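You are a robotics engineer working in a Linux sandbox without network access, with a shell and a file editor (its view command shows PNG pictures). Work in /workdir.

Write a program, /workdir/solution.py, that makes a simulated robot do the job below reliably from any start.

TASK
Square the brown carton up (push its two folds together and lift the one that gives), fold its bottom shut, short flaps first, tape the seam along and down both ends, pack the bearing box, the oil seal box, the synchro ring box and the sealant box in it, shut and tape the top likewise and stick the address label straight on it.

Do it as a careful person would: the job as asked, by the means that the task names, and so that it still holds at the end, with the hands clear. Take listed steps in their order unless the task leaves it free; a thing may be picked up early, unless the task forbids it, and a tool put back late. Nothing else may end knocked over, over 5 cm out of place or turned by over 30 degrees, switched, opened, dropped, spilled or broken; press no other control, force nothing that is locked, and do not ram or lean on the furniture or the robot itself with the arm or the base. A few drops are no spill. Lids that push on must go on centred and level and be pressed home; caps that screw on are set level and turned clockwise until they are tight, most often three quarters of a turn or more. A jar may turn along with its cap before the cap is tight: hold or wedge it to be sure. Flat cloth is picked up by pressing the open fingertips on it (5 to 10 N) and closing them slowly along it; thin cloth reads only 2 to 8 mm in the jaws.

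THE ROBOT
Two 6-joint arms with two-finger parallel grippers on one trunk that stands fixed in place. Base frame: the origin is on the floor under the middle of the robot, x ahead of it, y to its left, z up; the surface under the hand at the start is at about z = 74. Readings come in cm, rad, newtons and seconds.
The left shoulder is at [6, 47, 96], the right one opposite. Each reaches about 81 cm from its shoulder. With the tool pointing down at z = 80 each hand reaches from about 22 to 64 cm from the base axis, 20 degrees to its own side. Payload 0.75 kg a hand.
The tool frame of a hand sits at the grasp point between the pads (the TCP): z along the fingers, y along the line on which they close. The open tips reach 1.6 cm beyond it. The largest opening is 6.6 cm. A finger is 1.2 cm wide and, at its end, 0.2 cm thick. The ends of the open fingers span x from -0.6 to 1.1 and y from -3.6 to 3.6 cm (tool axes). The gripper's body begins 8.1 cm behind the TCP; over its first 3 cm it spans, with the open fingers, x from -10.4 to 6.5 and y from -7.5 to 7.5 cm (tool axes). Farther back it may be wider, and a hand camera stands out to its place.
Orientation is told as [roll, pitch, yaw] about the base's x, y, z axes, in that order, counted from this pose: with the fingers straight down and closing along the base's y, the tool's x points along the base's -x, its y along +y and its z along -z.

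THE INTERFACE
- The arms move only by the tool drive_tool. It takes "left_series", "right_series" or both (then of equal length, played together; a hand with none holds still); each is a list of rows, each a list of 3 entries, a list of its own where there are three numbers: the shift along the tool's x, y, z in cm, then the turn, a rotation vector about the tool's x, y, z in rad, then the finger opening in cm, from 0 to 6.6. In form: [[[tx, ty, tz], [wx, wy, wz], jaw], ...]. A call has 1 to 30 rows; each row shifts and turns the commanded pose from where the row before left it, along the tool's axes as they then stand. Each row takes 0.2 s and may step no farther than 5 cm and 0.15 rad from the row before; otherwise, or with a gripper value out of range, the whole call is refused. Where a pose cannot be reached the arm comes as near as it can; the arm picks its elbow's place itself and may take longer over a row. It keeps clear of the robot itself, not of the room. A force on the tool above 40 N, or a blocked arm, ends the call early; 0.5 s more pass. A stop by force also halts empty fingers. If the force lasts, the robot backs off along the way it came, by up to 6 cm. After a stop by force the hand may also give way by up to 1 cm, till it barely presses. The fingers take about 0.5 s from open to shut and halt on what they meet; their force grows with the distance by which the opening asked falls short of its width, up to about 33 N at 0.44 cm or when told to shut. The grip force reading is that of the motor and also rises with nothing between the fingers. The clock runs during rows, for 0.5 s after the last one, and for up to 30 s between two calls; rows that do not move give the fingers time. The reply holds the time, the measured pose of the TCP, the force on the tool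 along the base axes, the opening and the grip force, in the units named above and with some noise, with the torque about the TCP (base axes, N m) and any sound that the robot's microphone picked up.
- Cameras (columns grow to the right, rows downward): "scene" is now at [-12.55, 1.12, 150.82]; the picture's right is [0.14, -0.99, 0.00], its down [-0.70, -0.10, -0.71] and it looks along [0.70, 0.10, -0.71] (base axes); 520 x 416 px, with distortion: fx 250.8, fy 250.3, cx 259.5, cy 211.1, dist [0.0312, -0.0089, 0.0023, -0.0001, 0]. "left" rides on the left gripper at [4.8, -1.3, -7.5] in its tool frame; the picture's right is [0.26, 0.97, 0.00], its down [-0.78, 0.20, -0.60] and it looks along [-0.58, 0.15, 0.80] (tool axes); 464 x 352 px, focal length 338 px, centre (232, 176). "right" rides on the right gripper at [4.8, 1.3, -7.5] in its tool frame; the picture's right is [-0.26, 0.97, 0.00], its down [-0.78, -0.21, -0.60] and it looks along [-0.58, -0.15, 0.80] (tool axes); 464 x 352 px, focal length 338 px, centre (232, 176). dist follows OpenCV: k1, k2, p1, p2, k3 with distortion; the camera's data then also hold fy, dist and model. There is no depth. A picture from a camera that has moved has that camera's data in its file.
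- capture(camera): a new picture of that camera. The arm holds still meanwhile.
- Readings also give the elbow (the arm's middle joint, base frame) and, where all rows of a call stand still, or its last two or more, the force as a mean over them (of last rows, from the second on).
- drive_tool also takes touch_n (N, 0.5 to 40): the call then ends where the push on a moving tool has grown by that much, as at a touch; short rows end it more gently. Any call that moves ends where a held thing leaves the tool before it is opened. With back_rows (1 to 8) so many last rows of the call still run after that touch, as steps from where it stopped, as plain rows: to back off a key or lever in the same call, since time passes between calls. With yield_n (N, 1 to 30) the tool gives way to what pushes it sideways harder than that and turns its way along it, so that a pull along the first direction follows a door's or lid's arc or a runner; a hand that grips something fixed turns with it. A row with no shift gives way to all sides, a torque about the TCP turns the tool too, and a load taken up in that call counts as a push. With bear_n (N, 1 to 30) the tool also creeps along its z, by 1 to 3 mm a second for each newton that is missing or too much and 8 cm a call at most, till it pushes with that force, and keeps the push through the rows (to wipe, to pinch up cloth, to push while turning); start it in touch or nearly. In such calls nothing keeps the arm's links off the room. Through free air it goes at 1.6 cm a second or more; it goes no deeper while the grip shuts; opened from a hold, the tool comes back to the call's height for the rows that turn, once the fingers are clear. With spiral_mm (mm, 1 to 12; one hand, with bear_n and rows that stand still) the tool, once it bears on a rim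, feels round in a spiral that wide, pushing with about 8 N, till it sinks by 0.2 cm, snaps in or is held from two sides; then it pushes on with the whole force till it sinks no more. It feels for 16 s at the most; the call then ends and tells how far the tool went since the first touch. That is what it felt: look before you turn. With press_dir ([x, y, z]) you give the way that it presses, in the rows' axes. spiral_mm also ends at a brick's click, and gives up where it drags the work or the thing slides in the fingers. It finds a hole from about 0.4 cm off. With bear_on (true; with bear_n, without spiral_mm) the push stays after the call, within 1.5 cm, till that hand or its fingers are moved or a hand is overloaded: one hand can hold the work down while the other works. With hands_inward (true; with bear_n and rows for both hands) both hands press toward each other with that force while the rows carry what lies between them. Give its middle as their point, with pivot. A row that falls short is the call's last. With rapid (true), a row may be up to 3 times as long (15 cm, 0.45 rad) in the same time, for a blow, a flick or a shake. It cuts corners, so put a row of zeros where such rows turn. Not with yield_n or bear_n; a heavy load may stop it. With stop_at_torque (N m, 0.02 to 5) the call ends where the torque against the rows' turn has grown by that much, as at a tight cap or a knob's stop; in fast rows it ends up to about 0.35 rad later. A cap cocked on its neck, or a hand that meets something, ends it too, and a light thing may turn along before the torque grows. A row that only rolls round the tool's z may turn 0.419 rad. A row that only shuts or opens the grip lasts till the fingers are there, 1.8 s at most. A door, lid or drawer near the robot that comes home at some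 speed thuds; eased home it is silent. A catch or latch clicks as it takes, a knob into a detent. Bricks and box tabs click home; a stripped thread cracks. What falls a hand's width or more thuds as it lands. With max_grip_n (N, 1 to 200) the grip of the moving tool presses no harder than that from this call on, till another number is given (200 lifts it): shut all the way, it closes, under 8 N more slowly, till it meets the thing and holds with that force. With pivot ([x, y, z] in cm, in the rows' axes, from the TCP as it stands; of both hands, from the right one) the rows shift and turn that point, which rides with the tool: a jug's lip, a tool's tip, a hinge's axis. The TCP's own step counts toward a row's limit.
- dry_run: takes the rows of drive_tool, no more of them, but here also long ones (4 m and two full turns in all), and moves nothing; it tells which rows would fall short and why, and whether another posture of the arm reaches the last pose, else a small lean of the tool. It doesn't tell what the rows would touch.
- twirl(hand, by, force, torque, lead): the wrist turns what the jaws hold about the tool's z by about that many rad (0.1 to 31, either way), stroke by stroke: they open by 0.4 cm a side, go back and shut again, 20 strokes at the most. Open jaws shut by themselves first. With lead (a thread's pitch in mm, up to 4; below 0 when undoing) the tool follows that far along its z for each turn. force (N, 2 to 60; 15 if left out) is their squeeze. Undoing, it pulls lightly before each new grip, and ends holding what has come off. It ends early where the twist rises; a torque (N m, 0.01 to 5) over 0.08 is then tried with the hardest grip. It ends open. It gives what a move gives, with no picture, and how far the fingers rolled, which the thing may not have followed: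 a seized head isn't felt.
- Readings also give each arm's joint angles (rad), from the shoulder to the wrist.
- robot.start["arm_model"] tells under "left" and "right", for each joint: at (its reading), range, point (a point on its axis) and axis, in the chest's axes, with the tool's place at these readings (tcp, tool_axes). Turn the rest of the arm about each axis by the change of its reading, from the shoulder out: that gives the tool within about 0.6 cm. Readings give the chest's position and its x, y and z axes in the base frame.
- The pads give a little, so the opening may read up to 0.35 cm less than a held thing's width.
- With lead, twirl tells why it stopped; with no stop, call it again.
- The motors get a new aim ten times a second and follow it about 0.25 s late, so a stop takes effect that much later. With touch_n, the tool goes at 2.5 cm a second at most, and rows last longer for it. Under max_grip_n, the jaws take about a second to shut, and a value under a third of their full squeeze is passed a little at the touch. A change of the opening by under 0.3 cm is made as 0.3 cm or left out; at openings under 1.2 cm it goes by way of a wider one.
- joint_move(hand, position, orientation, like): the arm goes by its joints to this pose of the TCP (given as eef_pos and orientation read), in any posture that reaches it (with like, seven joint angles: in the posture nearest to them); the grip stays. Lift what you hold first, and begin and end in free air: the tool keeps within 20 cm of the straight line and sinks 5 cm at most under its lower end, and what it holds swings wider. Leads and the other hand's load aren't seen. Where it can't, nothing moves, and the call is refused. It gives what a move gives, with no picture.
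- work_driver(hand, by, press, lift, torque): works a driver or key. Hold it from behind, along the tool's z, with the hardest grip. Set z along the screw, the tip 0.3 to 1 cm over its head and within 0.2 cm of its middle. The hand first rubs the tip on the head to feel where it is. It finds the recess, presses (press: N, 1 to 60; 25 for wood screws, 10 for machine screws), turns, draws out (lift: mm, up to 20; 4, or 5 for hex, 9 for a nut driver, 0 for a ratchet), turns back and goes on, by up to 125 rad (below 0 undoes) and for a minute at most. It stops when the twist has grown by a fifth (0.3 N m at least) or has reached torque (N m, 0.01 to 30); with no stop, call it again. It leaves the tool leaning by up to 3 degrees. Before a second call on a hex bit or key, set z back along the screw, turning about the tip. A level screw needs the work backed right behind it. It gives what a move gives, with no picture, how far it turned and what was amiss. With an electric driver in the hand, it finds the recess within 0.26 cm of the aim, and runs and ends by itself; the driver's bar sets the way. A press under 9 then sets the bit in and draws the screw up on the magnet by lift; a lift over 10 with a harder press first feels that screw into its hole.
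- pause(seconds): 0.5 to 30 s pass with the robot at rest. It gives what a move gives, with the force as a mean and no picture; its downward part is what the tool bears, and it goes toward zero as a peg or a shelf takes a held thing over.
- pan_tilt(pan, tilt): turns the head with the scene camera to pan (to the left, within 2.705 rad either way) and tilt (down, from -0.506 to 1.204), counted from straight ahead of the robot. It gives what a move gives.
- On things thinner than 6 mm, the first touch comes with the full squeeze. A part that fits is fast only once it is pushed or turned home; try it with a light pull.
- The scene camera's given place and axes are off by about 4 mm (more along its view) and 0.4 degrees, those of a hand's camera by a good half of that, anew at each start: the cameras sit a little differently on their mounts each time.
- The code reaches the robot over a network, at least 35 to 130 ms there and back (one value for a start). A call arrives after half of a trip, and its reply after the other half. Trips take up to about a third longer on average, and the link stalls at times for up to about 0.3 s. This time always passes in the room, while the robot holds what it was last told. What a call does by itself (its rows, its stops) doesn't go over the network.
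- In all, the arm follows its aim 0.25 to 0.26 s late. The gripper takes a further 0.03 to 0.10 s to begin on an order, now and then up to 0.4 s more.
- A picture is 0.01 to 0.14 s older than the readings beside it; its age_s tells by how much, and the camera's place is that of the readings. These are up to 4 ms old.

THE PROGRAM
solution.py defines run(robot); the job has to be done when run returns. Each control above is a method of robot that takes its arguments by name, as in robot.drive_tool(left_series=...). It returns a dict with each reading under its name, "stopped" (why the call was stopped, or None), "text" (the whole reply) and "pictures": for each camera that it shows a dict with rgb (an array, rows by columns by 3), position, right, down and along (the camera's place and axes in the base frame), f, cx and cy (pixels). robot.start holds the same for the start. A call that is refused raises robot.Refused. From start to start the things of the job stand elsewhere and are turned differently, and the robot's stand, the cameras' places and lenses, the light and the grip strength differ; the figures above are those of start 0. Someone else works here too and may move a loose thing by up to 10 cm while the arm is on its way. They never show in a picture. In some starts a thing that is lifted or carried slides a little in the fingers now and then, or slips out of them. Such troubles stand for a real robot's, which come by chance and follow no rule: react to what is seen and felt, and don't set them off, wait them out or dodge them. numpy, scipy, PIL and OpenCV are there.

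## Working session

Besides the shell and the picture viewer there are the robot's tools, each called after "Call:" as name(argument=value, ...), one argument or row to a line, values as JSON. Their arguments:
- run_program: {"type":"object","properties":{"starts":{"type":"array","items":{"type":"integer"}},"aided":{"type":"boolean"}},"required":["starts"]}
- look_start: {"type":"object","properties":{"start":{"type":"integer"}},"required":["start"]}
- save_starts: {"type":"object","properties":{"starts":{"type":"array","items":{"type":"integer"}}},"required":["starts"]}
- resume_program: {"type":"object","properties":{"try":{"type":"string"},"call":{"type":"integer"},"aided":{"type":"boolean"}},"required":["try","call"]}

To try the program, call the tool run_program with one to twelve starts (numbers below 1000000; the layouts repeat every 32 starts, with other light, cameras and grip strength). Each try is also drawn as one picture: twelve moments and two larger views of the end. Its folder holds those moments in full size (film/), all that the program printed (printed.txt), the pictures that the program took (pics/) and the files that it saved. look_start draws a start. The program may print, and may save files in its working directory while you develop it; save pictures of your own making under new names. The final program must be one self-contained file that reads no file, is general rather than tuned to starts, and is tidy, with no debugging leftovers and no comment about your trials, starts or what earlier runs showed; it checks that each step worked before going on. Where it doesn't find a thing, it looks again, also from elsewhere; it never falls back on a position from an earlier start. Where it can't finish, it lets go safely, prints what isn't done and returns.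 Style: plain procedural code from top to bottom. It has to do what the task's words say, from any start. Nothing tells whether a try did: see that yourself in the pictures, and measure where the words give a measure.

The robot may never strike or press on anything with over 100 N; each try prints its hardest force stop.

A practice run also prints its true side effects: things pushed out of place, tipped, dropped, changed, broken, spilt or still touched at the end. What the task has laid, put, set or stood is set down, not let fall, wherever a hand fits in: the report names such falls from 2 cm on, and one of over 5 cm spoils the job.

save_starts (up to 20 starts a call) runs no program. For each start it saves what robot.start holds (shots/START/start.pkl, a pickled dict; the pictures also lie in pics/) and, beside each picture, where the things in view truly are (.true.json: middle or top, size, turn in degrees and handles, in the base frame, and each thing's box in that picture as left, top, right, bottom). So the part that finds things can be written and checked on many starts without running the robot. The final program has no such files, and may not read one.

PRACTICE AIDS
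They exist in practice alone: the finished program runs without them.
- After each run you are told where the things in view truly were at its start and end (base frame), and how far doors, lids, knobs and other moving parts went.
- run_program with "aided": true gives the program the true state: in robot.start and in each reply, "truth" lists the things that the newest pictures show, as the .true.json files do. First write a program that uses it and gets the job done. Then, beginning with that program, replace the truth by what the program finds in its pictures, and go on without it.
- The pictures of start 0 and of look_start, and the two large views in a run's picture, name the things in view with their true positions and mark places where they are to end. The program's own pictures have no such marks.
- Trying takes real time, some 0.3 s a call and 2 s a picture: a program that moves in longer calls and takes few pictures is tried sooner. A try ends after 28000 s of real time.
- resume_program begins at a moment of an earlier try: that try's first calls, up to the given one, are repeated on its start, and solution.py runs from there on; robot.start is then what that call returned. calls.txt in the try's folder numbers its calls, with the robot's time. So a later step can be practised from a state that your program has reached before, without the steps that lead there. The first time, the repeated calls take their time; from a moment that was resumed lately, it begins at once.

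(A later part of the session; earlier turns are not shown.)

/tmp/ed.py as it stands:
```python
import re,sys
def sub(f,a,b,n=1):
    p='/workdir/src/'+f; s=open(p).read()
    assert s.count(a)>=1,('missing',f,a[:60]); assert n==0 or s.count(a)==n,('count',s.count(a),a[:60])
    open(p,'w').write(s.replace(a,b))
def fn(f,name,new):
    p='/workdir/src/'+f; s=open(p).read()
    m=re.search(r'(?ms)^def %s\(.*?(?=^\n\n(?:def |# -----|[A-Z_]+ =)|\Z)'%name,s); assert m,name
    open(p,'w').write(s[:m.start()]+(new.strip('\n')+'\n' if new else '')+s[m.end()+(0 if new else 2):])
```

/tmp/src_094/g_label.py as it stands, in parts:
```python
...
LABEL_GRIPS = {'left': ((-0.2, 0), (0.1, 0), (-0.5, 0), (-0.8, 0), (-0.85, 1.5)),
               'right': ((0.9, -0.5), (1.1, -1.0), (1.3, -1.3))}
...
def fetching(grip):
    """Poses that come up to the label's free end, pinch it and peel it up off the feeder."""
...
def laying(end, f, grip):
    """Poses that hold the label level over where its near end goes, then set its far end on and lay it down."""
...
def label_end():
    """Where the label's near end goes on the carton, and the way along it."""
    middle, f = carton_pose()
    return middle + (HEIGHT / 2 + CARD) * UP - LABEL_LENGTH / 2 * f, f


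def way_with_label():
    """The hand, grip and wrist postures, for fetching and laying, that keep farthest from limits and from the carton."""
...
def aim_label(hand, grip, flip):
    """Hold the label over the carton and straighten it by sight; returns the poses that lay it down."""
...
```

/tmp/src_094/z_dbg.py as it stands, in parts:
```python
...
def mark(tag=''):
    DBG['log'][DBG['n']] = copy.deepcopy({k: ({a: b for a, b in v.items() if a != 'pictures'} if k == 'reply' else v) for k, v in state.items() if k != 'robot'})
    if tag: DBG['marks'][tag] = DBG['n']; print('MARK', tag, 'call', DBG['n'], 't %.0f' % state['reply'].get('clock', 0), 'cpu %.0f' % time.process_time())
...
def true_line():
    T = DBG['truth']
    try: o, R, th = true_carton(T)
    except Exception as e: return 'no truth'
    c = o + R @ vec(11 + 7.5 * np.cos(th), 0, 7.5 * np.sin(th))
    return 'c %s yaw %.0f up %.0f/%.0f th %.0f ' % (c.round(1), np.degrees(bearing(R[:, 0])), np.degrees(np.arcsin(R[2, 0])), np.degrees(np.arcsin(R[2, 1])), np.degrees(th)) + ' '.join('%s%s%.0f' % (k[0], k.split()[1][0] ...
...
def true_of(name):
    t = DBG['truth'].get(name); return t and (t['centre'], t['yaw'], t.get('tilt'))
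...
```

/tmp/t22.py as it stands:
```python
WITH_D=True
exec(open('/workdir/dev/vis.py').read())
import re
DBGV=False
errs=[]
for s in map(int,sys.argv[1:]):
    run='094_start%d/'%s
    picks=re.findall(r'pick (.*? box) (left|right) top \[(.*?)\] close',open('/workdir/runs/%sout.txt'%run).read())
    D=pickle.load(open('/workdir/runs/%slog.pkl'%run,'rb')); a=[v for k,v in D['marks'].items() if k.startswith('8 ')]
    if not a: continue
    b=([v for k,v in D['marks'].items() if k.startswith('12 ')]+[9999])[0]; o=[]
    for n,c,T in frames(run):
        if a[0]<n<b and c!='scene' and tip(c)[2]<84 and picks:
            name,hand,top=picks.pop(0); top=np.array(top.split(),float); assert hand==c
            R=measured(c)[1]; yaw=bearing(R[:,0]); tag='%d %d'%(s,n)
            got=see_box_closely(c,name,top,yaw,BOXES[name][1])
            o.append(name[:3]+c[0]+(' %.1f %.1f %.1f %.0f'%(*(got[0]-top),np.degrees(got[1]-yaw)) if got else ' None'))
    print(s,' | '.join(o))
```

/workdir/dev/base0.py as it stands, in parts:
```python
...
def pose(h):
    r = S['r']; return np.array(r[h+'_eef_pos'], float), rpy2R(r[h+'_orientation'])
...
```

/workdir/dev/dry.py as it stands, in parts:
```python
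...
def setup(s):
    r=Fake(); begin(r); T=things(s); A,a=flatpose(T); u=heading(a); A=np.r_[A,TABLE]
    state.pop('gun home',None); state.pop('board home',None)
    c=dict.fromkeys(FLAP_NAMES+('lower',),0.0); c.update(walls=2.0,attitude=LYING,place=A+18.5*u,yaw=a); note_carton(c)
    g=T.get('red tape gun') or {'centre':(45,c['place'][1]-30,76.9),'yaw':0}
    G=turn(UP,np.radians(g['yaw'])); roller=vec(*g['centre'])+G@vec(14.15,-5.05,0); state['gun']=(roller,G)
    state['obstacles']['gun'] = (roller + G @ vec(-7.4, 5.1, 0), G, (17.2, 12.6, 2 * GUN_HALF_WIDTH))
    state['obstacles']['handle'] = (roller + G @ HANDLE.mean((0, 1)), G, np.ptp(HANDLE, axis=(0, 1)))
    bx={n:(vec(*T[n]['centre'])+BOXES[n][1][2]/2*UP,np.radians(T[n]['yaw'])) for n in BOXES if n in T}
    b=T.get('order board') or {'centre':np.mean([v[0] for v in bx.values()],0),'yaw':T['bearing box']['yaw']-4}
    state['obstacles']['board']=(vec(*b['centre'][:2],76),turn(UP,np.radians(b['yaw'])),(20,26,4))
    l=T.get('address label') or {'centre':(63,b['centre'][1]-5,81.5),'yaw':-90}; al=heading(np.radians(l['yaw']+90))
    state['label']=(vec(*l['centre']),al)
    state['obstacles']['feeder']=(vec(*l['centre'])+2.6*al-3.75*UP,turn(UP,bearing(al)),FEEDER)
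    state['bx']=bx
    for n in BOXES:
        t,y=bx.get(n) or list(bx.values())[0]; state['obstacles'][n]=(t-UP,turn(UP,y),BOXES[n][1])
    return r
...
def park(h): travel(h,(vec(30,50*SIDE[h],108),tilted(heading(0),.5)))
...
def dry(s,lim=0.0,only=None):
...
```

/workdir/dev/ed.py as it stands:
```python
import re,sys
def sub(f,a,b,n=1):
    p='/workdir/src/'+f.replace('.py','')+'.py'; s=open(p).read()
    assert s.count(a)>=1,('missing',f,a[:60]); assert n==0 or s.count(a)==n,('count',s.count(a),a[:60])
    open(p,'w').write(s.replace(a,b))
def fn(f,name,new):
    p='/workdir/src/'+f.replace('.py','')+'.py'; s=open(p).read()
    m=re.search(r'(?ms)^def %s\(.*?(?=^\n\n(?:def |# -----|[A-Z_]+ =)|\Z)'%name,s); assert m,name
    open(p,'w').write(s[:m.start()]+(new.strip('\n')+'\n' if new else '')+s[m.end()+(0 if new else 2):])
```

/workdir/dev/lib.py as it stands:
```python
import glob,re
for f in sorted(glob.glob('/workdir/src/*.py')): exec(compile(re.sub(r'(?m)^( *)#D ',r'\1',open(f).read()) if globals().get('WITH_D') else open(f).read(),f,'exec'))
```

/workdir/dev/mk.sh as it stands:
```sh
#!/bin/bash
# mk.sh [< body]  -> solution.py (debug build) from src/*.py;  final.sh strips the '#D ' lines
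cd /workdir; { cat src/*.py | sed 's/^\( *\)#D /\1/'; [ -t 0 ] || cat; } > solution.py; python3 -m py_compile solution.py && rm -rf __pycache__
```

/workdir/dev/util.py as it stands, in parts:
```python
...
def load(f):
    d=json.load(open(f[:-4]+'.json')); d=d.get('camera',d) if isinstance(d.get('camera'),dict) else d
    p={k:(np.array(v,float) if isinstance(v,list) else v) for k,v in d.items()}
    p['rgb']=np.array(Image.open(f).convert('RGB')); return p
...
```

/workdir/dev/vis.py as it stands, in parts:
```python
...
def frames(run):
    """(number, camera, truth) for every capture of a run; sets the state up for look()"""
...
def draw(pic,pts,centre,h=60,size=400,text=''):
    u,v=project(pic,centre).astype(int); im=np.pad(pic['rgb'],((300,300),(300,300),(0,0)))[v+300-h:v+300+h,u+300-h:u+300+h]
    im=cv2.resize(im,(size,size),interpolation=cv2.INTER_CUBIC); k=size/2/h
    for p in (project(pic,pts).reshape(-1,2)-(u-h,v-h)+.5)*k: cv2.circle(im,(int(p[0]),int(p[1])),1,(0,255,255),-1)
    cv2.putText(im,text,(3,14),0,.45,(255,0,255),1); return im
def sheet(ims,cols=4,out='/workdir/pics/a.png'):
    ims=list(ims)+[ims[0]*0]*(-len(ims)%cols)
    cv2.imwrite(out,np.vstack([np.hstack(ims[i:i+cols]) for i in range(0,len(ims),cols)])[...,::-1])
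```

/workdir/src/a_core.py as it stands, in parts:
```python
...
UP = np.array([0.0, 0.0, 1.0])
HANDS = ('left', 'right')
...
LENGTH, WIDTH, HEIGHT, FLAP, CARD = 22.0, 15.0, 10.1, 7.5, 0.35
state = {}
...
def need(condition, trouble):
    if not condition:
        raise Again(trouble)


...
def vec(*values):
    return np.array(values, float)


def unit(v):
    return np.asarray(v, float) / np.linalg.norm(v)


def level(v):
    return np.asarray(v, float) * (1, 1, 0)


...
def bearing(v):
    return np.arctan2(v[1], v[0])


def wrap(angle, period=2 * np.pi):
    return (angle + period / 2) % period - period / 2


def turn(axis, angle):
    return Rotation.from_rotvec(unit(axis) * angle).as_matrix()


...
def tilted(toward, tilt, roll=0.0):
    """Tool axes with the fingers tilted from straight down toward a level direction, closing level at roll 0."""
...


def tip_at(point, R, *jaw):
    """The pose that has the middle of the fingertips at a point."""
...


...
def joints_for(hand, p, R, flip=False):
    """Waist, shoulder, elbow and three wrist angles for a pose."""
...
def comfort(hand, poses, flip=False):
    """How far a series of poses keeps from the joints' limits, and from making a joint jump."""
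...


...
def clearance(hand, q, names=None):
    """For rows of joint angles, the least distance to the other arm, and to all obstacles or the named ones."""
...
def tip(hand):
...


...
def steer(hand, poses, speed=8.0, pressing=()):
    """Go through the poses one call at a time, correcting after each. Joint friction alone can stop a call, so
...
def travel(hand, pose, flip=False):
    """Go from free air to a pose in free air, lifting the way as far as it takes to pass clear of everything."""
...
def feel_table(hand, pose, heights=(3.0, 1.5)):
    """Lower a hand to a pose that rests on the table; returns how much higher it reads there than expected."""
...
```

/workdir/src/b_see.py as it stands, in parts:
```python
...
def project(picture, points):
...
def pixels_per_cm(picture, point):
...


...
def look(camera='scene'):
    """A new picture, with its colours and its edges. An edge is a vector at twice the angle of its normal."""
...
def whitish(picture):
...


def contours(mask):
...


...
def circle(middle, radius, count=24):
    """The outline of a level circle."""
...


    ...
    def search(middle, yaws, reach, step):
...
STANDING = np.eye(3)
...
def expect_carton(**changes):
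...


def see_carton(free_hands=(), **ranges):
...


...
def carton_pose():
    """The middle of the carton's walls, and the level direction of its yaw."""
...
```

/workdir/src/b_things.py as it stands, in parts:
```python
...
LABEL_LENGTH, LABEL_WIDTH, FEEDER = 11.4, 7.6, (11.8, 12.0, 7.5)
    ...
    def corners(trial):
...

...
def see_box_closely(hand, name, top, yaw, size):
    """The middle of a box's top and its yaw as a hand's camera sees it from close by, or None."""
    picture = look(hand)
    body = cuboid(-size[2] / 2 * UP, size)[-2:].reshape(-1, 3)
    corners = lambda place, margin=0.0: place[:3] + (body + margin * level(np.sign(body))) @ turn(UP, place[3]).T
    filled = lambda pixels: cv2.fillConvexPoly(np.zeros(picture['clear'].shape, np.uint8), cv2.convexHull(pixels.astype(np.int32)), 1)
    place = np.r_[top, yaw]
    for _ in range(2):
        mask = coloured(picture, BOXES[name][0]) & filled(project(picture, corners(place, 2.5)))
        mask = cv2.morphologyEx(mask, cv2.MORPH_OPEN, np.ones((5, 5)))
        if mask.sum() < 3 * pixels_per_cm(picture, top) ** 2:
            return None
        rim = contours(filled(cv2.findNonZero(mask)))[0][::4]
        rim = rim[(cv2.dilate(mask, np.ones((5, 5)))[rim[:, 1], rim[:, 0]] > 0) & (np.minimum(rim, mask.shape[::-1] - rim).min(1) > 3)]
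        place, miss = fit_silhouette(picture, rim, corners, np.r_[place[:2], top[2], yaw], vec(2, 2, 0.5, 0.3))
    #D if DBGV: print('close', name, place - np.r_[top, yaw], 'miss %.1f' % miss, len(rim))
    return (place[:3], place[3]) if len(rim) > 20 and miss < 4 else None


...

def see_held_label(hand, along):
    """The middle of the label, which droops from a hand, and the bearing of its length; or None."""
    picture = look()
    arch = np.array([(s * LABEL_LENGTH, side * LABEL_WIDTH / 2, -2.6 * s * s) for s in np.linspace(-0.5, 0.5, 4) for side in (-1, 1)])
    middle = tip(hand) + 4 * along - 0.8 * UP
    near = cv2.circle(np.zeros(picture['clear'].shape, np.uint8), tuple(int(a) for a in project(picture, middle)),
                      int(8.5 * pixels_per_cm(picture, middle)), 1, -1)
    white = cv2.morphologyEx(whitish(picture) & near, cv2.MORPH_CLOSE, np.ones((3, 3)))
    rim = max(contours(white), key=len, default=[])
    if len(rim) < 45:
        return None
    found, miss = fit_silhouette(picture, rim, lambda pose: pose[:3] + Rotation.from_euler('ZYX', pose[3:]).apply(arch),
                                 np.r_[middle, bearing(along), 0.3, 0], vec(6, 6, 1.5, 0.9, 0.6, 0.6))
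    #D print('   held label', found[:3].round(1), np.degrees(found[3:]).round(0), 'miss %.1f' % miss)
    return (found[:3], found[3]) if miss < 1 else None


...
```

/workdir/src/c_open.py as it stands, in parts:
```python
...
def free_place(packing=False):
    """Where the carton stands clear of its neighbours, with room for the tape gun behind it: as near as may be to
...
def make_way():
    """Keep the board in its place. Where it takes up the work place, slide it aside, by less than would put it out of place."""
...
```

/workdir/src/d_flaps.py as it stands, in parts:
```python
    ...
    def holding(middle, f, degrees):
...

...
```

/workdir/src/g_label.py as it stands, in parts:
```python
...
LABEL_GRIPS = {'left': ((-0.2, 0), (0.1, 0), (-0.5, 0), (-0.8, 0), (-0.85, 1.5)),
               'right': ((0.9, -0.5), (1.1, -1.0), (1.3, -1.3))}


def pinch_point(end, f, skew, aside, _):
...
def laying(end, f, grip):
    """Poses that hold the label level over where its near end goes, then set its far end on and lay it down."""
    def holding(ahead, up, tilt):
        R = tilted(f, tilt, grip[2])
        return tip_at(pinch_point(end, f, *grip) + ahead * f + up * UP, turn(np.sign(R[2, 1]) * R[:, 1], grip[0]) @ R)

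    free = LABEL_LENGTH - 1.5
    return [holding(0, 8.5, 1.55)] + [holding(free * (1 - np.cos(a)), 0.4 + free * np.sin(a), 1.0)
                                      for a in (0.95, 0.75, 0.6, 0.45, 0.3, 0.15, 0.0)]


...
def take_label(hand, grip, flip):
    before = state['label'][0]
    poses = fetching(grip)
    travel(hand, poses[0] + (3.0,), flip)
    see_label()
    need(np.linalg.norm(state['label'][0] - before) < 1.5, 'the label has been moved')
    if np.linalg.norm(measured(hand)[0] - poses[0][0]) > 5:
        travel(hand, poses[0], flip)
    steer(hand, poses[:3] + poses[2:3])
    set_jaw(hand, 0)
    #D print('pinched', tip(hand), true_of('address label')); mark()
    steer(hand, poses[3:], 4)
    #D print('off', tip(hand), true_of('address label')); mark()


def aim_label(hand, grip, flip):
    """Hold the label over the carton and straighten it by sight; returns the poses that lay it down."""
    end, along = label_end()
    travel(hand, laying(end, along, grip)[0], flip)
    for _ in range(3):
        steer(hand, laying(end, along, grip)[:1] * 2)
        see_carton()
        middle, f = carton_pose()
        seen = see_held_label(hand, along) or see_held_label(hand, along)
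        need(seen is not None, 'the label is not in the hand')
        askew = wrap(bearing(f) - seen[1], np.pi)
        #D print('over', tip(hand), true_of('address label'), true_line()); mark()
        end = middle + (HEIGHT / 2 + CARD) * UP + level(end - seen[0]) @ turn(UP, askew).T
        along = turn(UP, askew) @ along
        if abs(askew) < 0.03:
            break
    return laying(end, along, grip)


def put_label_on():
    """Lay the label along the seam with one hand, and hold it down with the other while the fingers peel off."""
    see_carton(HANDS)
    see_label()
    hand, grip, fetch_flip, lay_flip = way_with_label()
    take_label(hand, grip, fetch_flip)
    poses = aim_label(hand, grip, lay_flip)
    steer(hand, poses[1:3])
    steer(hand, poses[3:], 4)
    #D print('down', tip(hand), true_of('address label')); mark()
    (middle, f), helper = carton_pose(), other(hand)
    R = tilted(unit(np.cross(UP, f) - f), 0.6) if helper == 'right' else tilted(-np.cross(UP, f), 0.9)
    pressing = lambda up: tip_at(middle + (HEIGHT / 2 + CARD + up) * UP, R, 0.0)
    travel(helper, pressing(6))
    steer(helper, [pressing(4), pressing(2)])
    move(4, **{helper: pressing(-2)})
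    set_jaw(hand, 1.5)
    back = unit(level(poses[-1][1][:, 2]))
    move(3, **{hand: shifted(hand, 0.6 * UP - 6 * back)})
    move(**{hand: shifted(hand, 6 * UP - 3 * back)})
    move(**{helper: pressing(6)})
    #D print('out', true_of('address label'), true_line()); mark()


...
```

View /workdir/pics/a.png

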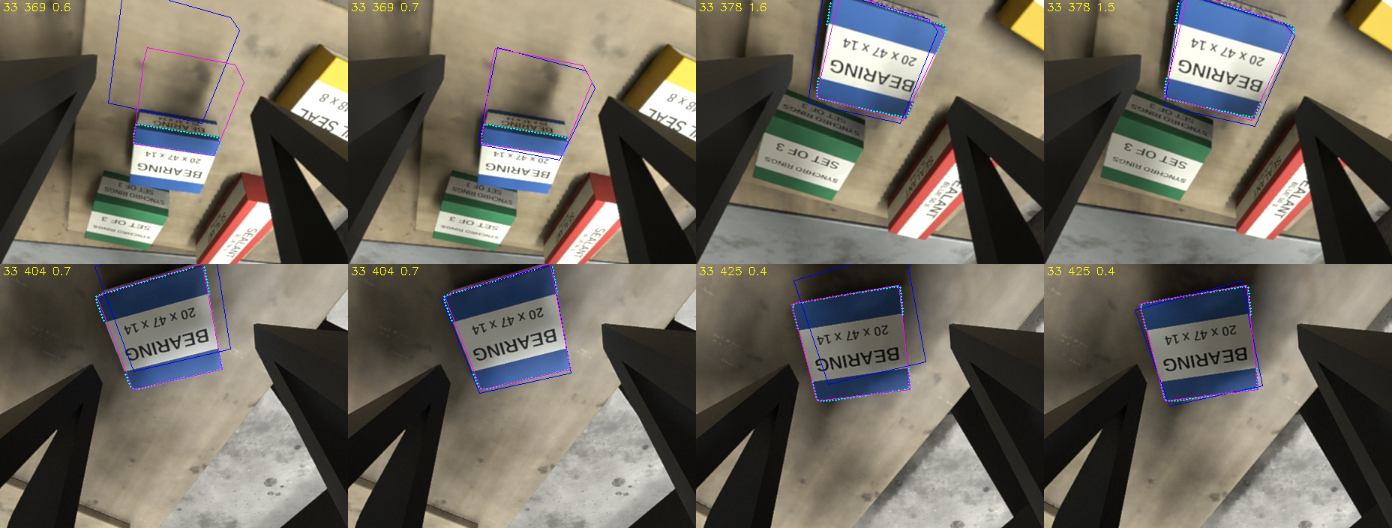

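```bash
cd /workdir; python3 - <<'E'
exec(open('/workdir/dev/ed.py').read())
sub('b_things',"""        rim = contours(filled(cv2.findNonZero(mask)))[0][::4]
""","""        hull = filled(cv2.findNonZero(mask))
        rim = contours(hull)[0][::4]
""")
sub('b_things',"""    #D if DBGV: print('close', name, place - np.r_[top, yaw], 'miss %.1f' % miss, len(rim))
    return (place[:3], place[3]) if len(rim) > 20 and miss < 4 else None""","""    #D print('   close miss %.1f fill %.2f' % (miss, hull.sum() / filled(project(picture, corners(place))).sum()))
    return (place[:3], place[3]) if miss < 4 and hull.sum() > 0.5 * filled(project(picture, corners(place))).sum() else None""")
fn('b_things','see_held_label','''def see_held_label(hand, along):
    """The middle of the label, which droops from a hand, and the bearing of its length; or None."""
    picture = look()
    arch = np.array([(s * LABEL_LENGTH, side * LABEL_WIDTH / 2, -2.6 * s * s) for s in np.linspace(-0.5, 0.5, 4) for side in (-1, 1)])
    middle = tip(hand) + 4 * along - 1.2 * UP
    near = cv2.circle(np.zeros(picture['clear'].shape, np.uint8), tuple(int(a) for a in project(picture, middle)),
                      int(8.5 * pixels_per_cm(picture, middle)), 1, -1)
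    white = cv2.morphologyEx(whitish(picture) & near, cv2.MORPH_CLOSE, np.ones((3, 3)))
    rim = max(contours(white), key=len, default=[])
    if len(rim) < 45:
        return None
    found, miss = fit_silhouette(picture, rim, lambda pose: pose[:3] + Rotation.from_euler('ZYX', pose[3:]).apply(arch),
                                 np.r_[middle, bearing(along), 0.35, 0], vec(6, 6, 0.7, 0.9, 0.2, 0.3))
    #D print('   held label', found[:3].round(1), np.degrees(found[3:]).round(0), 'miss %.1f' % miss)
    return (found[:3], found[3]) if miss < 2 else None
''')
E
dev/mk.sh </dev/null;  python3 /tmp/t22.py 32 33 34 38 44 52 55 63 | grep fill | awk '{print $5}' | sort -n | head -8 | tr '\n' ' '
cat > /tmp/t23.py <<'E'
WITH_D=True
exec(open('/workdir/dev/vis.py').read())
import re
ims=[]
_fs=fit_silhouette
def fit_silhouette(picture,rim,corners,guess,spread):
    p,miss=_fs(picture,rim,corners,guess,spread)
    ims.append(draw(picture,corners(p),p[:3],32,230,tag)); return p,miss
for run in sys.argv[1:]:
    run+='/'; txt=open('/workdir/runs/%sout.txt'%run).read()
    D=pickle.load(open('/workdir/runs/%slog.pkl'%run,'rb'))
    ns=[int(m)+1 for m in re.findall(r'#(\d+) SAW[^\n]*\n +held label',txt)]; old=re.findall(r'SAW[^\n]*\n +held label (.*)',txt)
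    hand=re.search(r"label way \([^,]*, '(\w+)'",txt); hand=hand and hand.group(1)
    for n,cam,T in frames(run):
        if n in ns:
            L=[c for c in D['calls'] if c[0]<=n and 'truth' in c[4]]
            tr=[x for c in L for x in c[4]['truth'] if x['name']=='address label'][-1]
            tag='%s %d'%(run[-4:-1],n); print(tag,'true',tr['centre'],(tr['yaw']+180)%180-90,tr['tilt'],'old',old[ns.index(n)],end='')
            see_held_label(hand,carton_pose()[1])
sheet(ims,6)
E
python3 /tmp/t23.py 094_start{32,33,34,38,44,52,55} 2>&1 | sed -E 's/ +/ /g'
```

```text
0.19 0.94 0.97 0.97 0.97 0.98 0.99 0.99 t32 812 true [39.4, -11.8, 91.2] -5.0 19 old [ 40. -11.9 91.8] [-4. 17. -0.] miss 0.3 held label [ 40.4 -11.9 91.3] [-4. 17. -0.] miss 0.3
t32 816 true [39.5, -11.2, 92.2] -3.0 18 old [ 40.2 -11.3 92.7] [-1. 17. 1.] miss 0.3 held label [ 40.7 -11.4 92.2] [-1. 17. 1.] miss 0.4
t33 915 true [42.7, -9.6, 92.3] 1.0 18 old [46.4 -9.8 92. ] [ 10. -35. -1.] miss 0.9 held label [ 45.5 -10.1 91.4] [-1. 2. 0.] miss 1.4
t33 919 true [40.1, -10.1, 92.6] -8.0 18 old [ 41.4 -10.3 92.1] [-7. 14. 2.] miss 0.2 held label [ 41.7 -10.3 91.7] [-7. 15. 2.] miss 0.2
t33 923 true [42.2, -10.3, 93.3] 0.0 16 old [ 45.6 -10.3 93.1] [ 18. -35. -4.] miss 0.9 held label [ 46.2 -10.3 92.6] [ 11. -14. -0.] miss 1.2
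t34 786 true [42.2, -12.4, 90.3] -8.0 21 old [ 41.9 -12.7 92.1] [-11. 21. 15.] miss 0.6 held label [ 41.8 -12.5 91.5] [-9. 19. 0.] miss 0.4
t34 790 true [43.4, -11.0, 90.7] 1.0 20 old [ 43. -11. 92.1] [ 3. 19. 5.] miss 0.5 held label [ 43.2 -11. 91.9] [ 2. 19. 4.] miss 0.4
t34 794 true [43.2, -11.2, 90.2] -5.0 21 old [ 42.7 -11.3 91.5] [-3. 20. 5.] miss 0.6 held label [ 42.8 -11.3 91.5] [-4. 20. 4.] miss 0.6
t38 988 true [40.9, -12.6, 90.7] 41.0 23 old [ 41.5 -12.9 91.5] [46. 17. 20.] miss 0.3 held label [ 41.3 -13.5 91.3] [44. 44. 55.] miss 0.5
t38 992 true [40.7, -13.5, 90.3] 27.0 23 old [ 40.9 -14.3 90.8] [-85. 42. -61.] miss 0.5 held label [ 41.6 -14.1 90.5] [32. 17. 18.] miss 0.3
t38 996 true [41.3, -18.3, 91.9] 60.0 24 old [ 41.3 -18. 93.4] [63. 18. 20.] miss 0.3 held label [ 41.7 -18.6 93.1] [41. 26. 12.] miss 0.4
t44 840 true [40.5, -11.3, 90.2] 0.0 20 old [ 40.2 -11.4 91.5] [ 0. 20. 6.] miss 0.6 held label [ 40.5 -11.4 91.2] [-0. 20. 5.] miss 0.5
t52 786 true [40.5, -12.2, 90.4] 2.0 22 old [ 40.5 -12.2 91.9] [-1. 23. 9.] miss 0.8 held label [ 40.7 -12.2 91.2] [ 3. 21. 3.] miss 0.5
t52 790 true [41.3, -11.8, 91.4] 7.0 22 old [ 40.7 -11.6 93.8] [ 2. 25. 7.] miss 1.1 held label [ 42. -11.9 92.3] [ 2. 25. 5.] miss 1.0
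t55 1020 true [38.1, -18.0, 92.0] 2.0 20 old [ 39.1 -18.1 91.7] [ -3. 13. -13.] miss 0.3 held label [ 39. -18.1 91.9] [ -2. 13. -11.] miss 0.3
t55 1024 true [36.6, -17.5, 92.2] 7.0 20 old [ 37.4 -17.5 92.2] [ 4. 15. -18.] miss 0.3 held label [ 37.5 -17.6 92. ] [ 5. 15. -15.] miss 0.3
```

View /workdir/pics/a.png

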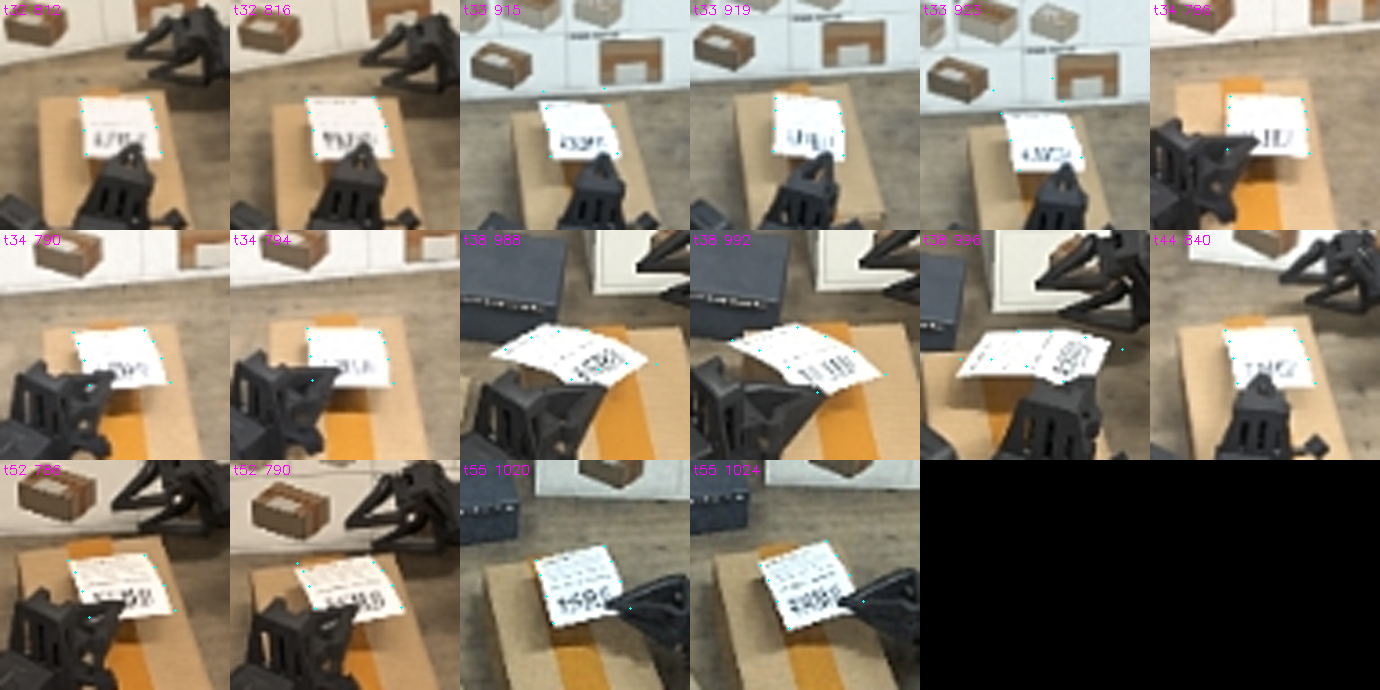

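```bash
cd /workdir; python3 - <<'E'
exec(open('/workdir/dev/ed.py').read())
sub('g_label',"return [holding(0, 8.5, 1.55)] +","return [holding(-LOOK_BACK, 8.3, 1.55)] +")
sub('g_label','''"""Poses that hold the label level over where its near end goes, then set its far end on and lay it down."""''','''"""Poses that hold the label level, a little short of its place, then set its far end on and lay it down."""''')
sub('g_label',"""(1.3, -1.3))}
""","""(1.3, -1.3))}
LOOK_BACK = 2.5
""")
fn('g_label','aim_label','''def aim_label(hand, grip, flip):
    """Hold the label over the carton and straighten it by sight; returns the poses that lay it down."""
    end, along = label_end()
    travel(hand, laying(end, along, grip)[0], flip)
    for looks in range(3):
        steer(hand, laying(end, along, grip)[:1] * 2)
        see_carton()
        middle, f = carton_pose()
        seen = see_held_label(hand, along) or see_held_label(hand, along)
        need(seen or looks, 'the label is not in the hand')
        if seen is None:
            break
        askew = wrap(bearing(f) - seen[1], np.pi)
        #D print('over', tip(hand), true_of('address label'), true_line()); mark()
        end = middle + (HEIGHT / 2 + CARD) * UP + level(end - LOOK_BACK * along - seen[0]) @ turn(UP, askew).T
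        along = turn(UP, askew) @ along
        if abs(askew) < 0.05:
            break
    return laying(end, along, grip)
''')
sub('g_label',"""    steer(hand, poses[3:], 4)
    #D print('down',""","""    steer(hand, poses[3:-2], 4)
    p, R = poses[-1]
    steer(hand, [(p + (feel_table(hand, (p, R), (2.0, 1.3)) + 1.2) * UP, R)] * 2, 4)
    #D print('down',""")
sub('g_label',"back = unit(level(poses[-1][1][:, 2]))","back = unit(level(R[:, 2]))")
sub('g_label',"""    R = tilted(unit(np.cross(UP, f) - f), 0.6) if helper == 'right' else tilted(-np.cross(UP, f), 0.9)
    pressing = lambda up: tip_at(middle + (HEIGHT / 2 + CARD + up) * UP, R, 0.0)""","""    axes = tilted(unit(np.cross(UP, f) - f), 0.6) if helper == 'right' else tilted(-np.cross(UP, f), 0.9)
    pressing = lambda up: tip_at(middle + (HEIGHT / 2 + CARD + up) * UP, axes, 0.0)""")
E
cat /tmp/t17.py; python3 /tmp/t17.py 2>&1 | cut -c1-200
```

```text
import sys; sys.argv=['x']; __name__='m'
exec(open('/workdir/dev/dry.py').read())
for s in range(32):
    setup(s); make_way(); expect_carton(attitude=STANDING,walls=90,place=free_place()+vec(.3,-0.5,0),yaw=0.0,lower=90,left=88,right=88,far=90,near=90)
    for h in HANDS: park(h)
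    hand,grip,a,b=way_with_label()
    reach=max(np.linalg.norm(p[0]-20*p[1][:,2]-SHOULDER[hand]) for p in fetching(grip))
    o='%d lab %s %.0f carton %s | %s %s %d%d reach %.1f'%(s,state['label'][0][:2].round(),np.degrees(bearing(state['label'][1])),state['carton']['place'][:2].round(),hand[0],np.round(grip,1),a,b,reach)
    if state['label'][0][1]<4:
      for g in ((*pl,r) for pl in LABEL_GRIPS['right'] for r in (np.pi/2,-np.pi/2)):
        room=clearance('right',[joints_for('right',*p) for p in fetching(g)],['carton']).min()
        o+=' | %.2f %.2f %.1f'%(max(comfort('right',fetching(g),k) for k in (0,1)),max(comfort('right',laying(*label_end(),g),k) for k in (0,1)),room)
    print(o)
0 lab [65. 17.] -11 carton [ 42. -12.] | l [-0.2  0.  -1.6] 11 reach 43.7
1 lab [58. 22.] 4 carton [ 42. -12.] | l [-0.2  0.  -1.6] 11 reach 37.5
2 lab [67. 13.] -21 carton [ 42. -12.] | l [-0.2  0.  -1.6] 11 reach 47.2
3 lab [64. 17.] 5 carton [ 42. -12.] | l [-0.2  0.  -1.6] 11 reach 45.7
4 lab [64.  9.] -2 carton [ 42. -12.] | l [-0.2  0.  -1.6] 11 reach 49.3
5 lab [64.  8.] 5 carton [ 42. -12.] | l [-0.2  0.  -1.6] 11 reach 51.8
6 lab [ 63. -11.] -2 carton [ 39. -18.] | l [-0.8  1.5 -1.6] 00 reach 58.4 | 0.32 0.14 -5.1 | 0.32 0.14 -5.1 | 0.33 0.13 -2.9 | 0.33 0.13 -2.9 | 0.30 0.14 -2.3 | 0.30 0.14 -2.5
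7 lab [59.  9.] -4 carton [ 42. -12.] | l [-0.2  0.  -1.6] 11 reach 44.7
8 lab [70. 18.] -1 carton [ 42. -12.] | l [-0.2  0.  -1.6] 11 reach 48.1
9 lab [63. -7.] 0 carton [ 40. -16.] | l [-0.8  1.5 -1.6] 00 reach 55.8 | 0.31 0.15 -5.1 | 0.31 0.15 -5.1 | 0.30 0.13 -3.2 | 0.30 0.13 -3.2 | 0.23 0.15 -2.3 | 0.23 0.15 -2.5
10 lab [64. 13.] -1 carton [ 42. -12.] | l [-0.2  0.  -1.6] 11 reach 46.9
11 lab [62. 16.] 14 carton [ 42. -12.] | l [-0.2  0.  -1.6] 11 reach 46.5
12 lab [62. 11.] -1 carton [ 42. -12.] | l [-0.2  0.  -1.6] 11 reach 46.1
13 lab [59. 12.] 17 carton [ 42. -12.] | l [-0.2  0.  -1.6] 11 reach 48.5
14 lab [61. 17.] 0 carton [ 42. -12.] | l [-0.2  0.  -1.6] 11 reach 41.5
15 lab [63. 18.] 0 carton [ 42. -12.] | l [-0.2  0.  -1.6] 11 reach 43.4
16 lab [66.  9.] 3 carton [ 42. -12.] | l [-0.2  0.  -1.6] 11 reach 51.2
17 lab [65. 10.] -7 carton [ 42. -12.] | l [-0.2  0.  -1.6] 11 reach 48.8
18 lab [63.  5.] -19 carton [ 40. -14.] | l [-0.8  0.  -1.6] 11 reach 51.8
19 lab [59.  8.] 3 carton [ 42. -12.] | l [-0.2  0.  -1.6] 11 reach 48.1
20 lab [61. 12.] 7 carton [ 42. -12.] | l [-0.2  0.  -1.6] 11 reach 47.2
21 lab [63. 11.] -5 carton [ 42. -12.] | l [-0.2  0.  -1.6] 11 reach 46.6
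22 lab [63. 12.] 2 carton [ 42. -12.] | l [-0.2  0.  -1.6] 11 reach 47.3
23 lab [ 65. -10.] 4 carton [ 39. -18.] | r [ 1.3 -1.3  1.6] 11 reach 54.5 | 0.32 0.14 -2.8 | 0.32 0.14 -2.8 | 0.28 0.13 -2.3 | 0.28 0.13 -2.5 | 0.19 0.14 -1.1 | 0.19 0.14 -2.5
24 lab [59.  8.] 28 carton [ 42. -12.] | l [-0.8  0.  -1.6] 11 reach 46.5
25 lab [63. 13.] -7 carton [ 42. -12.] | l [-0.2  0.  -1.6] 11 reach 44.8
26 lab [60. -7.] 7 carton [ 39. -18.] | l [-0.8  1.5 -1.6] 11 reach 53.6 | 0.32 0.14 -6.2 | 0.32 0.14 -6.2 | 0.32 0.13 -3.9 | 0.32 0.13 -3.9 | 0.25 0.14 -2.3 | 0.25 0.14 -2.5
27 lab [62. 13.] -6 carton [ 42. -12.] | l [-0.2  0.  -1.6] 11 reach 44.5
28 lab [ 65. -12.] 6 carton [ 39. -18.] | r [ 1.3 -1.3  1.6] 00 reach 55.0 | 0.33 0.14 -2.3 | 0.33 0.14 -2.5 | 0.27 0.13 -1.5 | 0.27 0.13 -2.5 | 0.17 0.14 0.7 | 0.17 0.14 -2.5
29 lab [65.  9.] 6 carton [ 42. -12.] | l [-0.2  0.  -1.6] 11 reach 51.4
30 lab [69. 17.] 10 carton [ 42. -12.] | l [-0.2  0.  -1.6] 11 reach 50.4
31 lab [61. 17.] 1 carton [ 42. -12.] | l [-0.2  0.  -1.6] 11 reach 42.5
```

```bash
cd /workdir; dev/mk.sh </dev/null; cat > /tmp/t24.py <<'E'
import sys; sys.argv=['x']; __name__='m'
exec(open('/workdir/dev/dry.py').read())
for s in (6,9,18,23,26,28):
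  for d in ((0,0),(-4,0),(-4,3),(-4,-3)):
    setup(s); make_way(); expect_carton(attitude=STANDING,walls=90,place=free_place()+vec(.3,-0.5,0)+vec(*d,0),yaw=0.0,lower=90,left=88,right=88,far=90,near=90)
    for h in HANDS: park(h)
    hand,grip,a,b=way_with_label()
    o='%d %s carton %s | %s %s %d%d'%(s,state['label'][0][:2].round(),state['carton']['place'][:2].round(),hand[0],np.round(grip,1),a,b)
    for g in ((*pl,np.pi/2) for pl in LABEL_GRIPS['right']):
        room=clearance('right',[joints_for('right',*p) for p in fetching(g)],['carton']).min()
        o+=' | %.2f %.2f %.1f'%(max(comfort('right',fetching(g),k) for k in (0,1)),max(comfort('right',laying(*label_end(),g),k) for k in (0,1)),room)
    print(o)
  if hand=='left':
    for sk in (-0.5,-0.65,-0.85,-1.1):
        q=np.array([joints_for('left',*p) for p in fetching((sk,1.5,-np.pi/2))])
        print('     skew',sk,'q2',q[:,1].max().round(2),'q3',q[:,2].min().round(2),'q6',q[:,4].round(2))
E
python3 /tmp/t24.py
```

```text
6 [ 63. -11.] carton [ 39. -18.] | l [-0.8  1.5 -1.6] 00 | 0.32 0.14 -5.1 | 0.33 0.13 -2.9 | 0.30 0.14 -2.3
6 [ 63. -11.] carton [ 35. -18.] | l [-0.8  1.5 -1.6] 00 | 0.32 0.16 -3.4 | 0.33 0.13 -2.3 | 0.30 0.14 -1.2
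6 [ 63. -11.] carton [ 35. -14.] | r [ 1.3 -1.3  1.6] 11 | 0.32 0.16 -2.3 | 0.33 0.14 -1.4 | 0.30 0.15 0.6
6 [ 63. -11.] carton [ 35. -20.] | l [-0.8  1.5 -1.6] 00 | 0.32 0.15 -4.9 | 0.33 0.12 -2.3 | 0.30 0.14 -1.4
     skew -0.5 q2 1.24 q3 0.59 q6 [0.52 0.43 0.37 0.36 0.35 0.36 0.42]
     skew -0.65 q2 1.19 q3 0.71 q6 [0.44 0.32 0.22 0.19 0.16 0.16 0.22]
     skew -0.85 q2 1.17 q3 0.74 q6 [0.42 0.29 0.16 0.13 0.1  0.1  0.18]
     skew -1.1 q2 1.24 q3 0.54 q6 [0.53 0.45 0.4  0.4  0.42 0.44 0.49]
9 [63. -7.] carton [ 40. -16.] | l [-0.8  1.5 -1.6] 00 | 0.31 0.15 -5.1 | 0.30 0.13 -3.2 | 0.23 0.15 -2.3
9 [63. -7.] carton [ 36. -16.] | l [-0.8  1.5 -1.6] 00 | 0.31 0.16 -4.0 | 0.30 0.14 -2.3 | 0.23 0.15 -0.5
9 [63. -7.] carton [ 36. -13.] | l [-0.8  1.5 -1.6] 00 | 0.31 0.17 -2.6 | 0.30 0.15 -2.3 | 0.23 0.15 -0.0
9 [63. -7.] carton [ 36. -19.] | l [-0.8  1.5 -1.6] 00 | 0.31 0.15 -4.0 | 0.30 0.13 -2.3 | 0.23 0.14 -0.5
     skew -0.5 q2 1.11 q3 0.91 q6 [0.58 0.48 0.41 0.38 0.36 0.34 0.35]
     skew -0.65 q2 1.08 q3 0.98 q6 [0.51 0.4  0.3  0.26 0.21 0.17 0.15]
     skew -0.85 q2 1.07 q3 0.99 q6 [0.5  0.38 0.28 0.24 0.19 0.15 0.11]
     skew -1.1 q2 1.12 q3 0.87 q6 [0.59 0.51 0.45 0.44 0.43 0.43 0.44]
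18 [63.  5.] carton [ 40. -14.] | l [-0.8  0.  -1.6] 11 | 0.09 0.15 -2.5 | 0.07 0.13 -4.3 | 0.13 0.15 -7.1
18 [63.  5.] carton [ 36. -14.] | l [-0.8  0.  -1.6] 11 | 0.09 0.17 -2.5 | 0.07 0.14 -4.3 | 0.13 0.15 -4.1
18 [63.  5.] carton [ 36. -11.] | l [-0.2  0.  -1.6] 11 | 0.09 0.18 -3.9 | 0.07 0.15 -6.8 | 0.13 0.15 -4.1
18 [63.  5.] carton [ 36. -17.] | l [-0.8  0.  -1.6] 11 | 0.09 0.16 -2.5 | 0.07 0.13 -2.0 | 0.13 0.14 -4.1
     skew -0.5 q2 0.86 q3 1.47 q6 [0.75 0.65 0.57 0.53 0.48 0.43 0.34]
     skew -0.65 q2 0.89 q3 1.4 q6 [0.79 0.71 0.64 0.61 0.57 0.54 0.5 ]
     skew -0.85 q2 0.95 q3 1.26 q6 [0.88 0.82 0.77 0.76 0.74 0.73 0.73]
     skew -1.1 q2 1.07 q3 0.96 q6 [1.07 1.03 0.99 0.99 1.   1.01 1.03]
23 [ 65. -10.] carton [ 39. -18.] | r [ 1.3 -1.3  1.6] 11 | 0.32 0.14 -2.8 | 0.28 0.13 -2.3 | 0.19 0.14 -1.1
23 [ 65. -10.] carton [ 35. -18.] | r [ 1.3 -1.3  1.6] 00 | 0.32 0.16 -2.3 | 0.28 0.13 -0.4 | 0.19 0.14 2.4
23 [ 65. -10.] carton [ 35. -14.] | r [ 1.3 -1.3  1.6] 00 | 0.32 0.16 -2.3 | 0.28 0.14 0.3 | 0.19 0.15 3.8
23 [ 65. -10.] carton [ 35. -20.] | r [ 1.3 -1.3  1.6] 00 | 0.32 0.15 -2.3 | 0.28 0.12 -0.4 | 0.19 0.14 2.3
26 [60. -7.] carton [ 39. -18.] | l [-0.8  1.5 -1.6] 11 | 0.32 0.14 -6.2 | 0.32 0.13 -3.9 | 0.25 0.14 -2.3
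26 [60. -7.] carton [ 35. -18.] | l [-0.8  1.5 -1.6] 11 | 0.32 0.15 -4.7 | 0.32 0.13 -2.3 | 0.25 0.14 -1.2
26 [60. -7.] carton [ 35. -15.] | l [-0.8  1.5 -1.6] 11 | 0.32 0.16 -2.9 | 0.32 0.14 -2.3 | 0.25 0.15 -1.0
26 [60. -7.] carton [ 35. -21.] | l [-0.8  1.5 -1.6] 11 | 0.32 0.14 -4.7 | 0.32 0.12 -2.3 | 0.25 0.14 -1.2
     skew -0.5 q2 1.09 q3 0.98 q6 [0.71 0.64 0.58 0.57 0.55 0.53 0.54]
     skew -0.65 q2 1.04 q3 1.09 q6 [0.62 0.53 0.46 0.43 0.4  0.37 0.35]
     skew -0.85 q2 1.01 q3 1.16 q6 [0.56 0.45 0.35 0.31 0.26 0.2  0.11]
     skew -1.1 q2 1.01 q3 1.14 q6 [0.57 0.47 0.38 0.35 0.32 0.29 0.24]
28 [ 65. -12.] carton [ 39. -18.] | r [ 1.3 -1.3  1.6] 00 | 0.33 0.14 -2.3 | 0.27 0.13 -1.5 | 0.17 0.14 0.7
28 [ 65. -12.] carton [ 35. -18.] | r [ 1.1 -1.   1.6] 11 | 0.33 0.15 -2.0 | 0.27 0.13 0.5 | 0.17 0.14 3.9
28 [ 65. -12.] carton [ 35. -15.] | r [ 1.1 -1.   1.6] 00 | 0.33 0.16 -1.1 | 0.27 0.14 2.4 | 0.17 0.15 5.2
28 [ 65. -12.] carton [ 35. -21.] | r [ 1.3 -1.3  1.6] 00 | 0.33 0.14 -2.0 | 0.27 0.12 0.4 | 0.17 0.14 3.2
```

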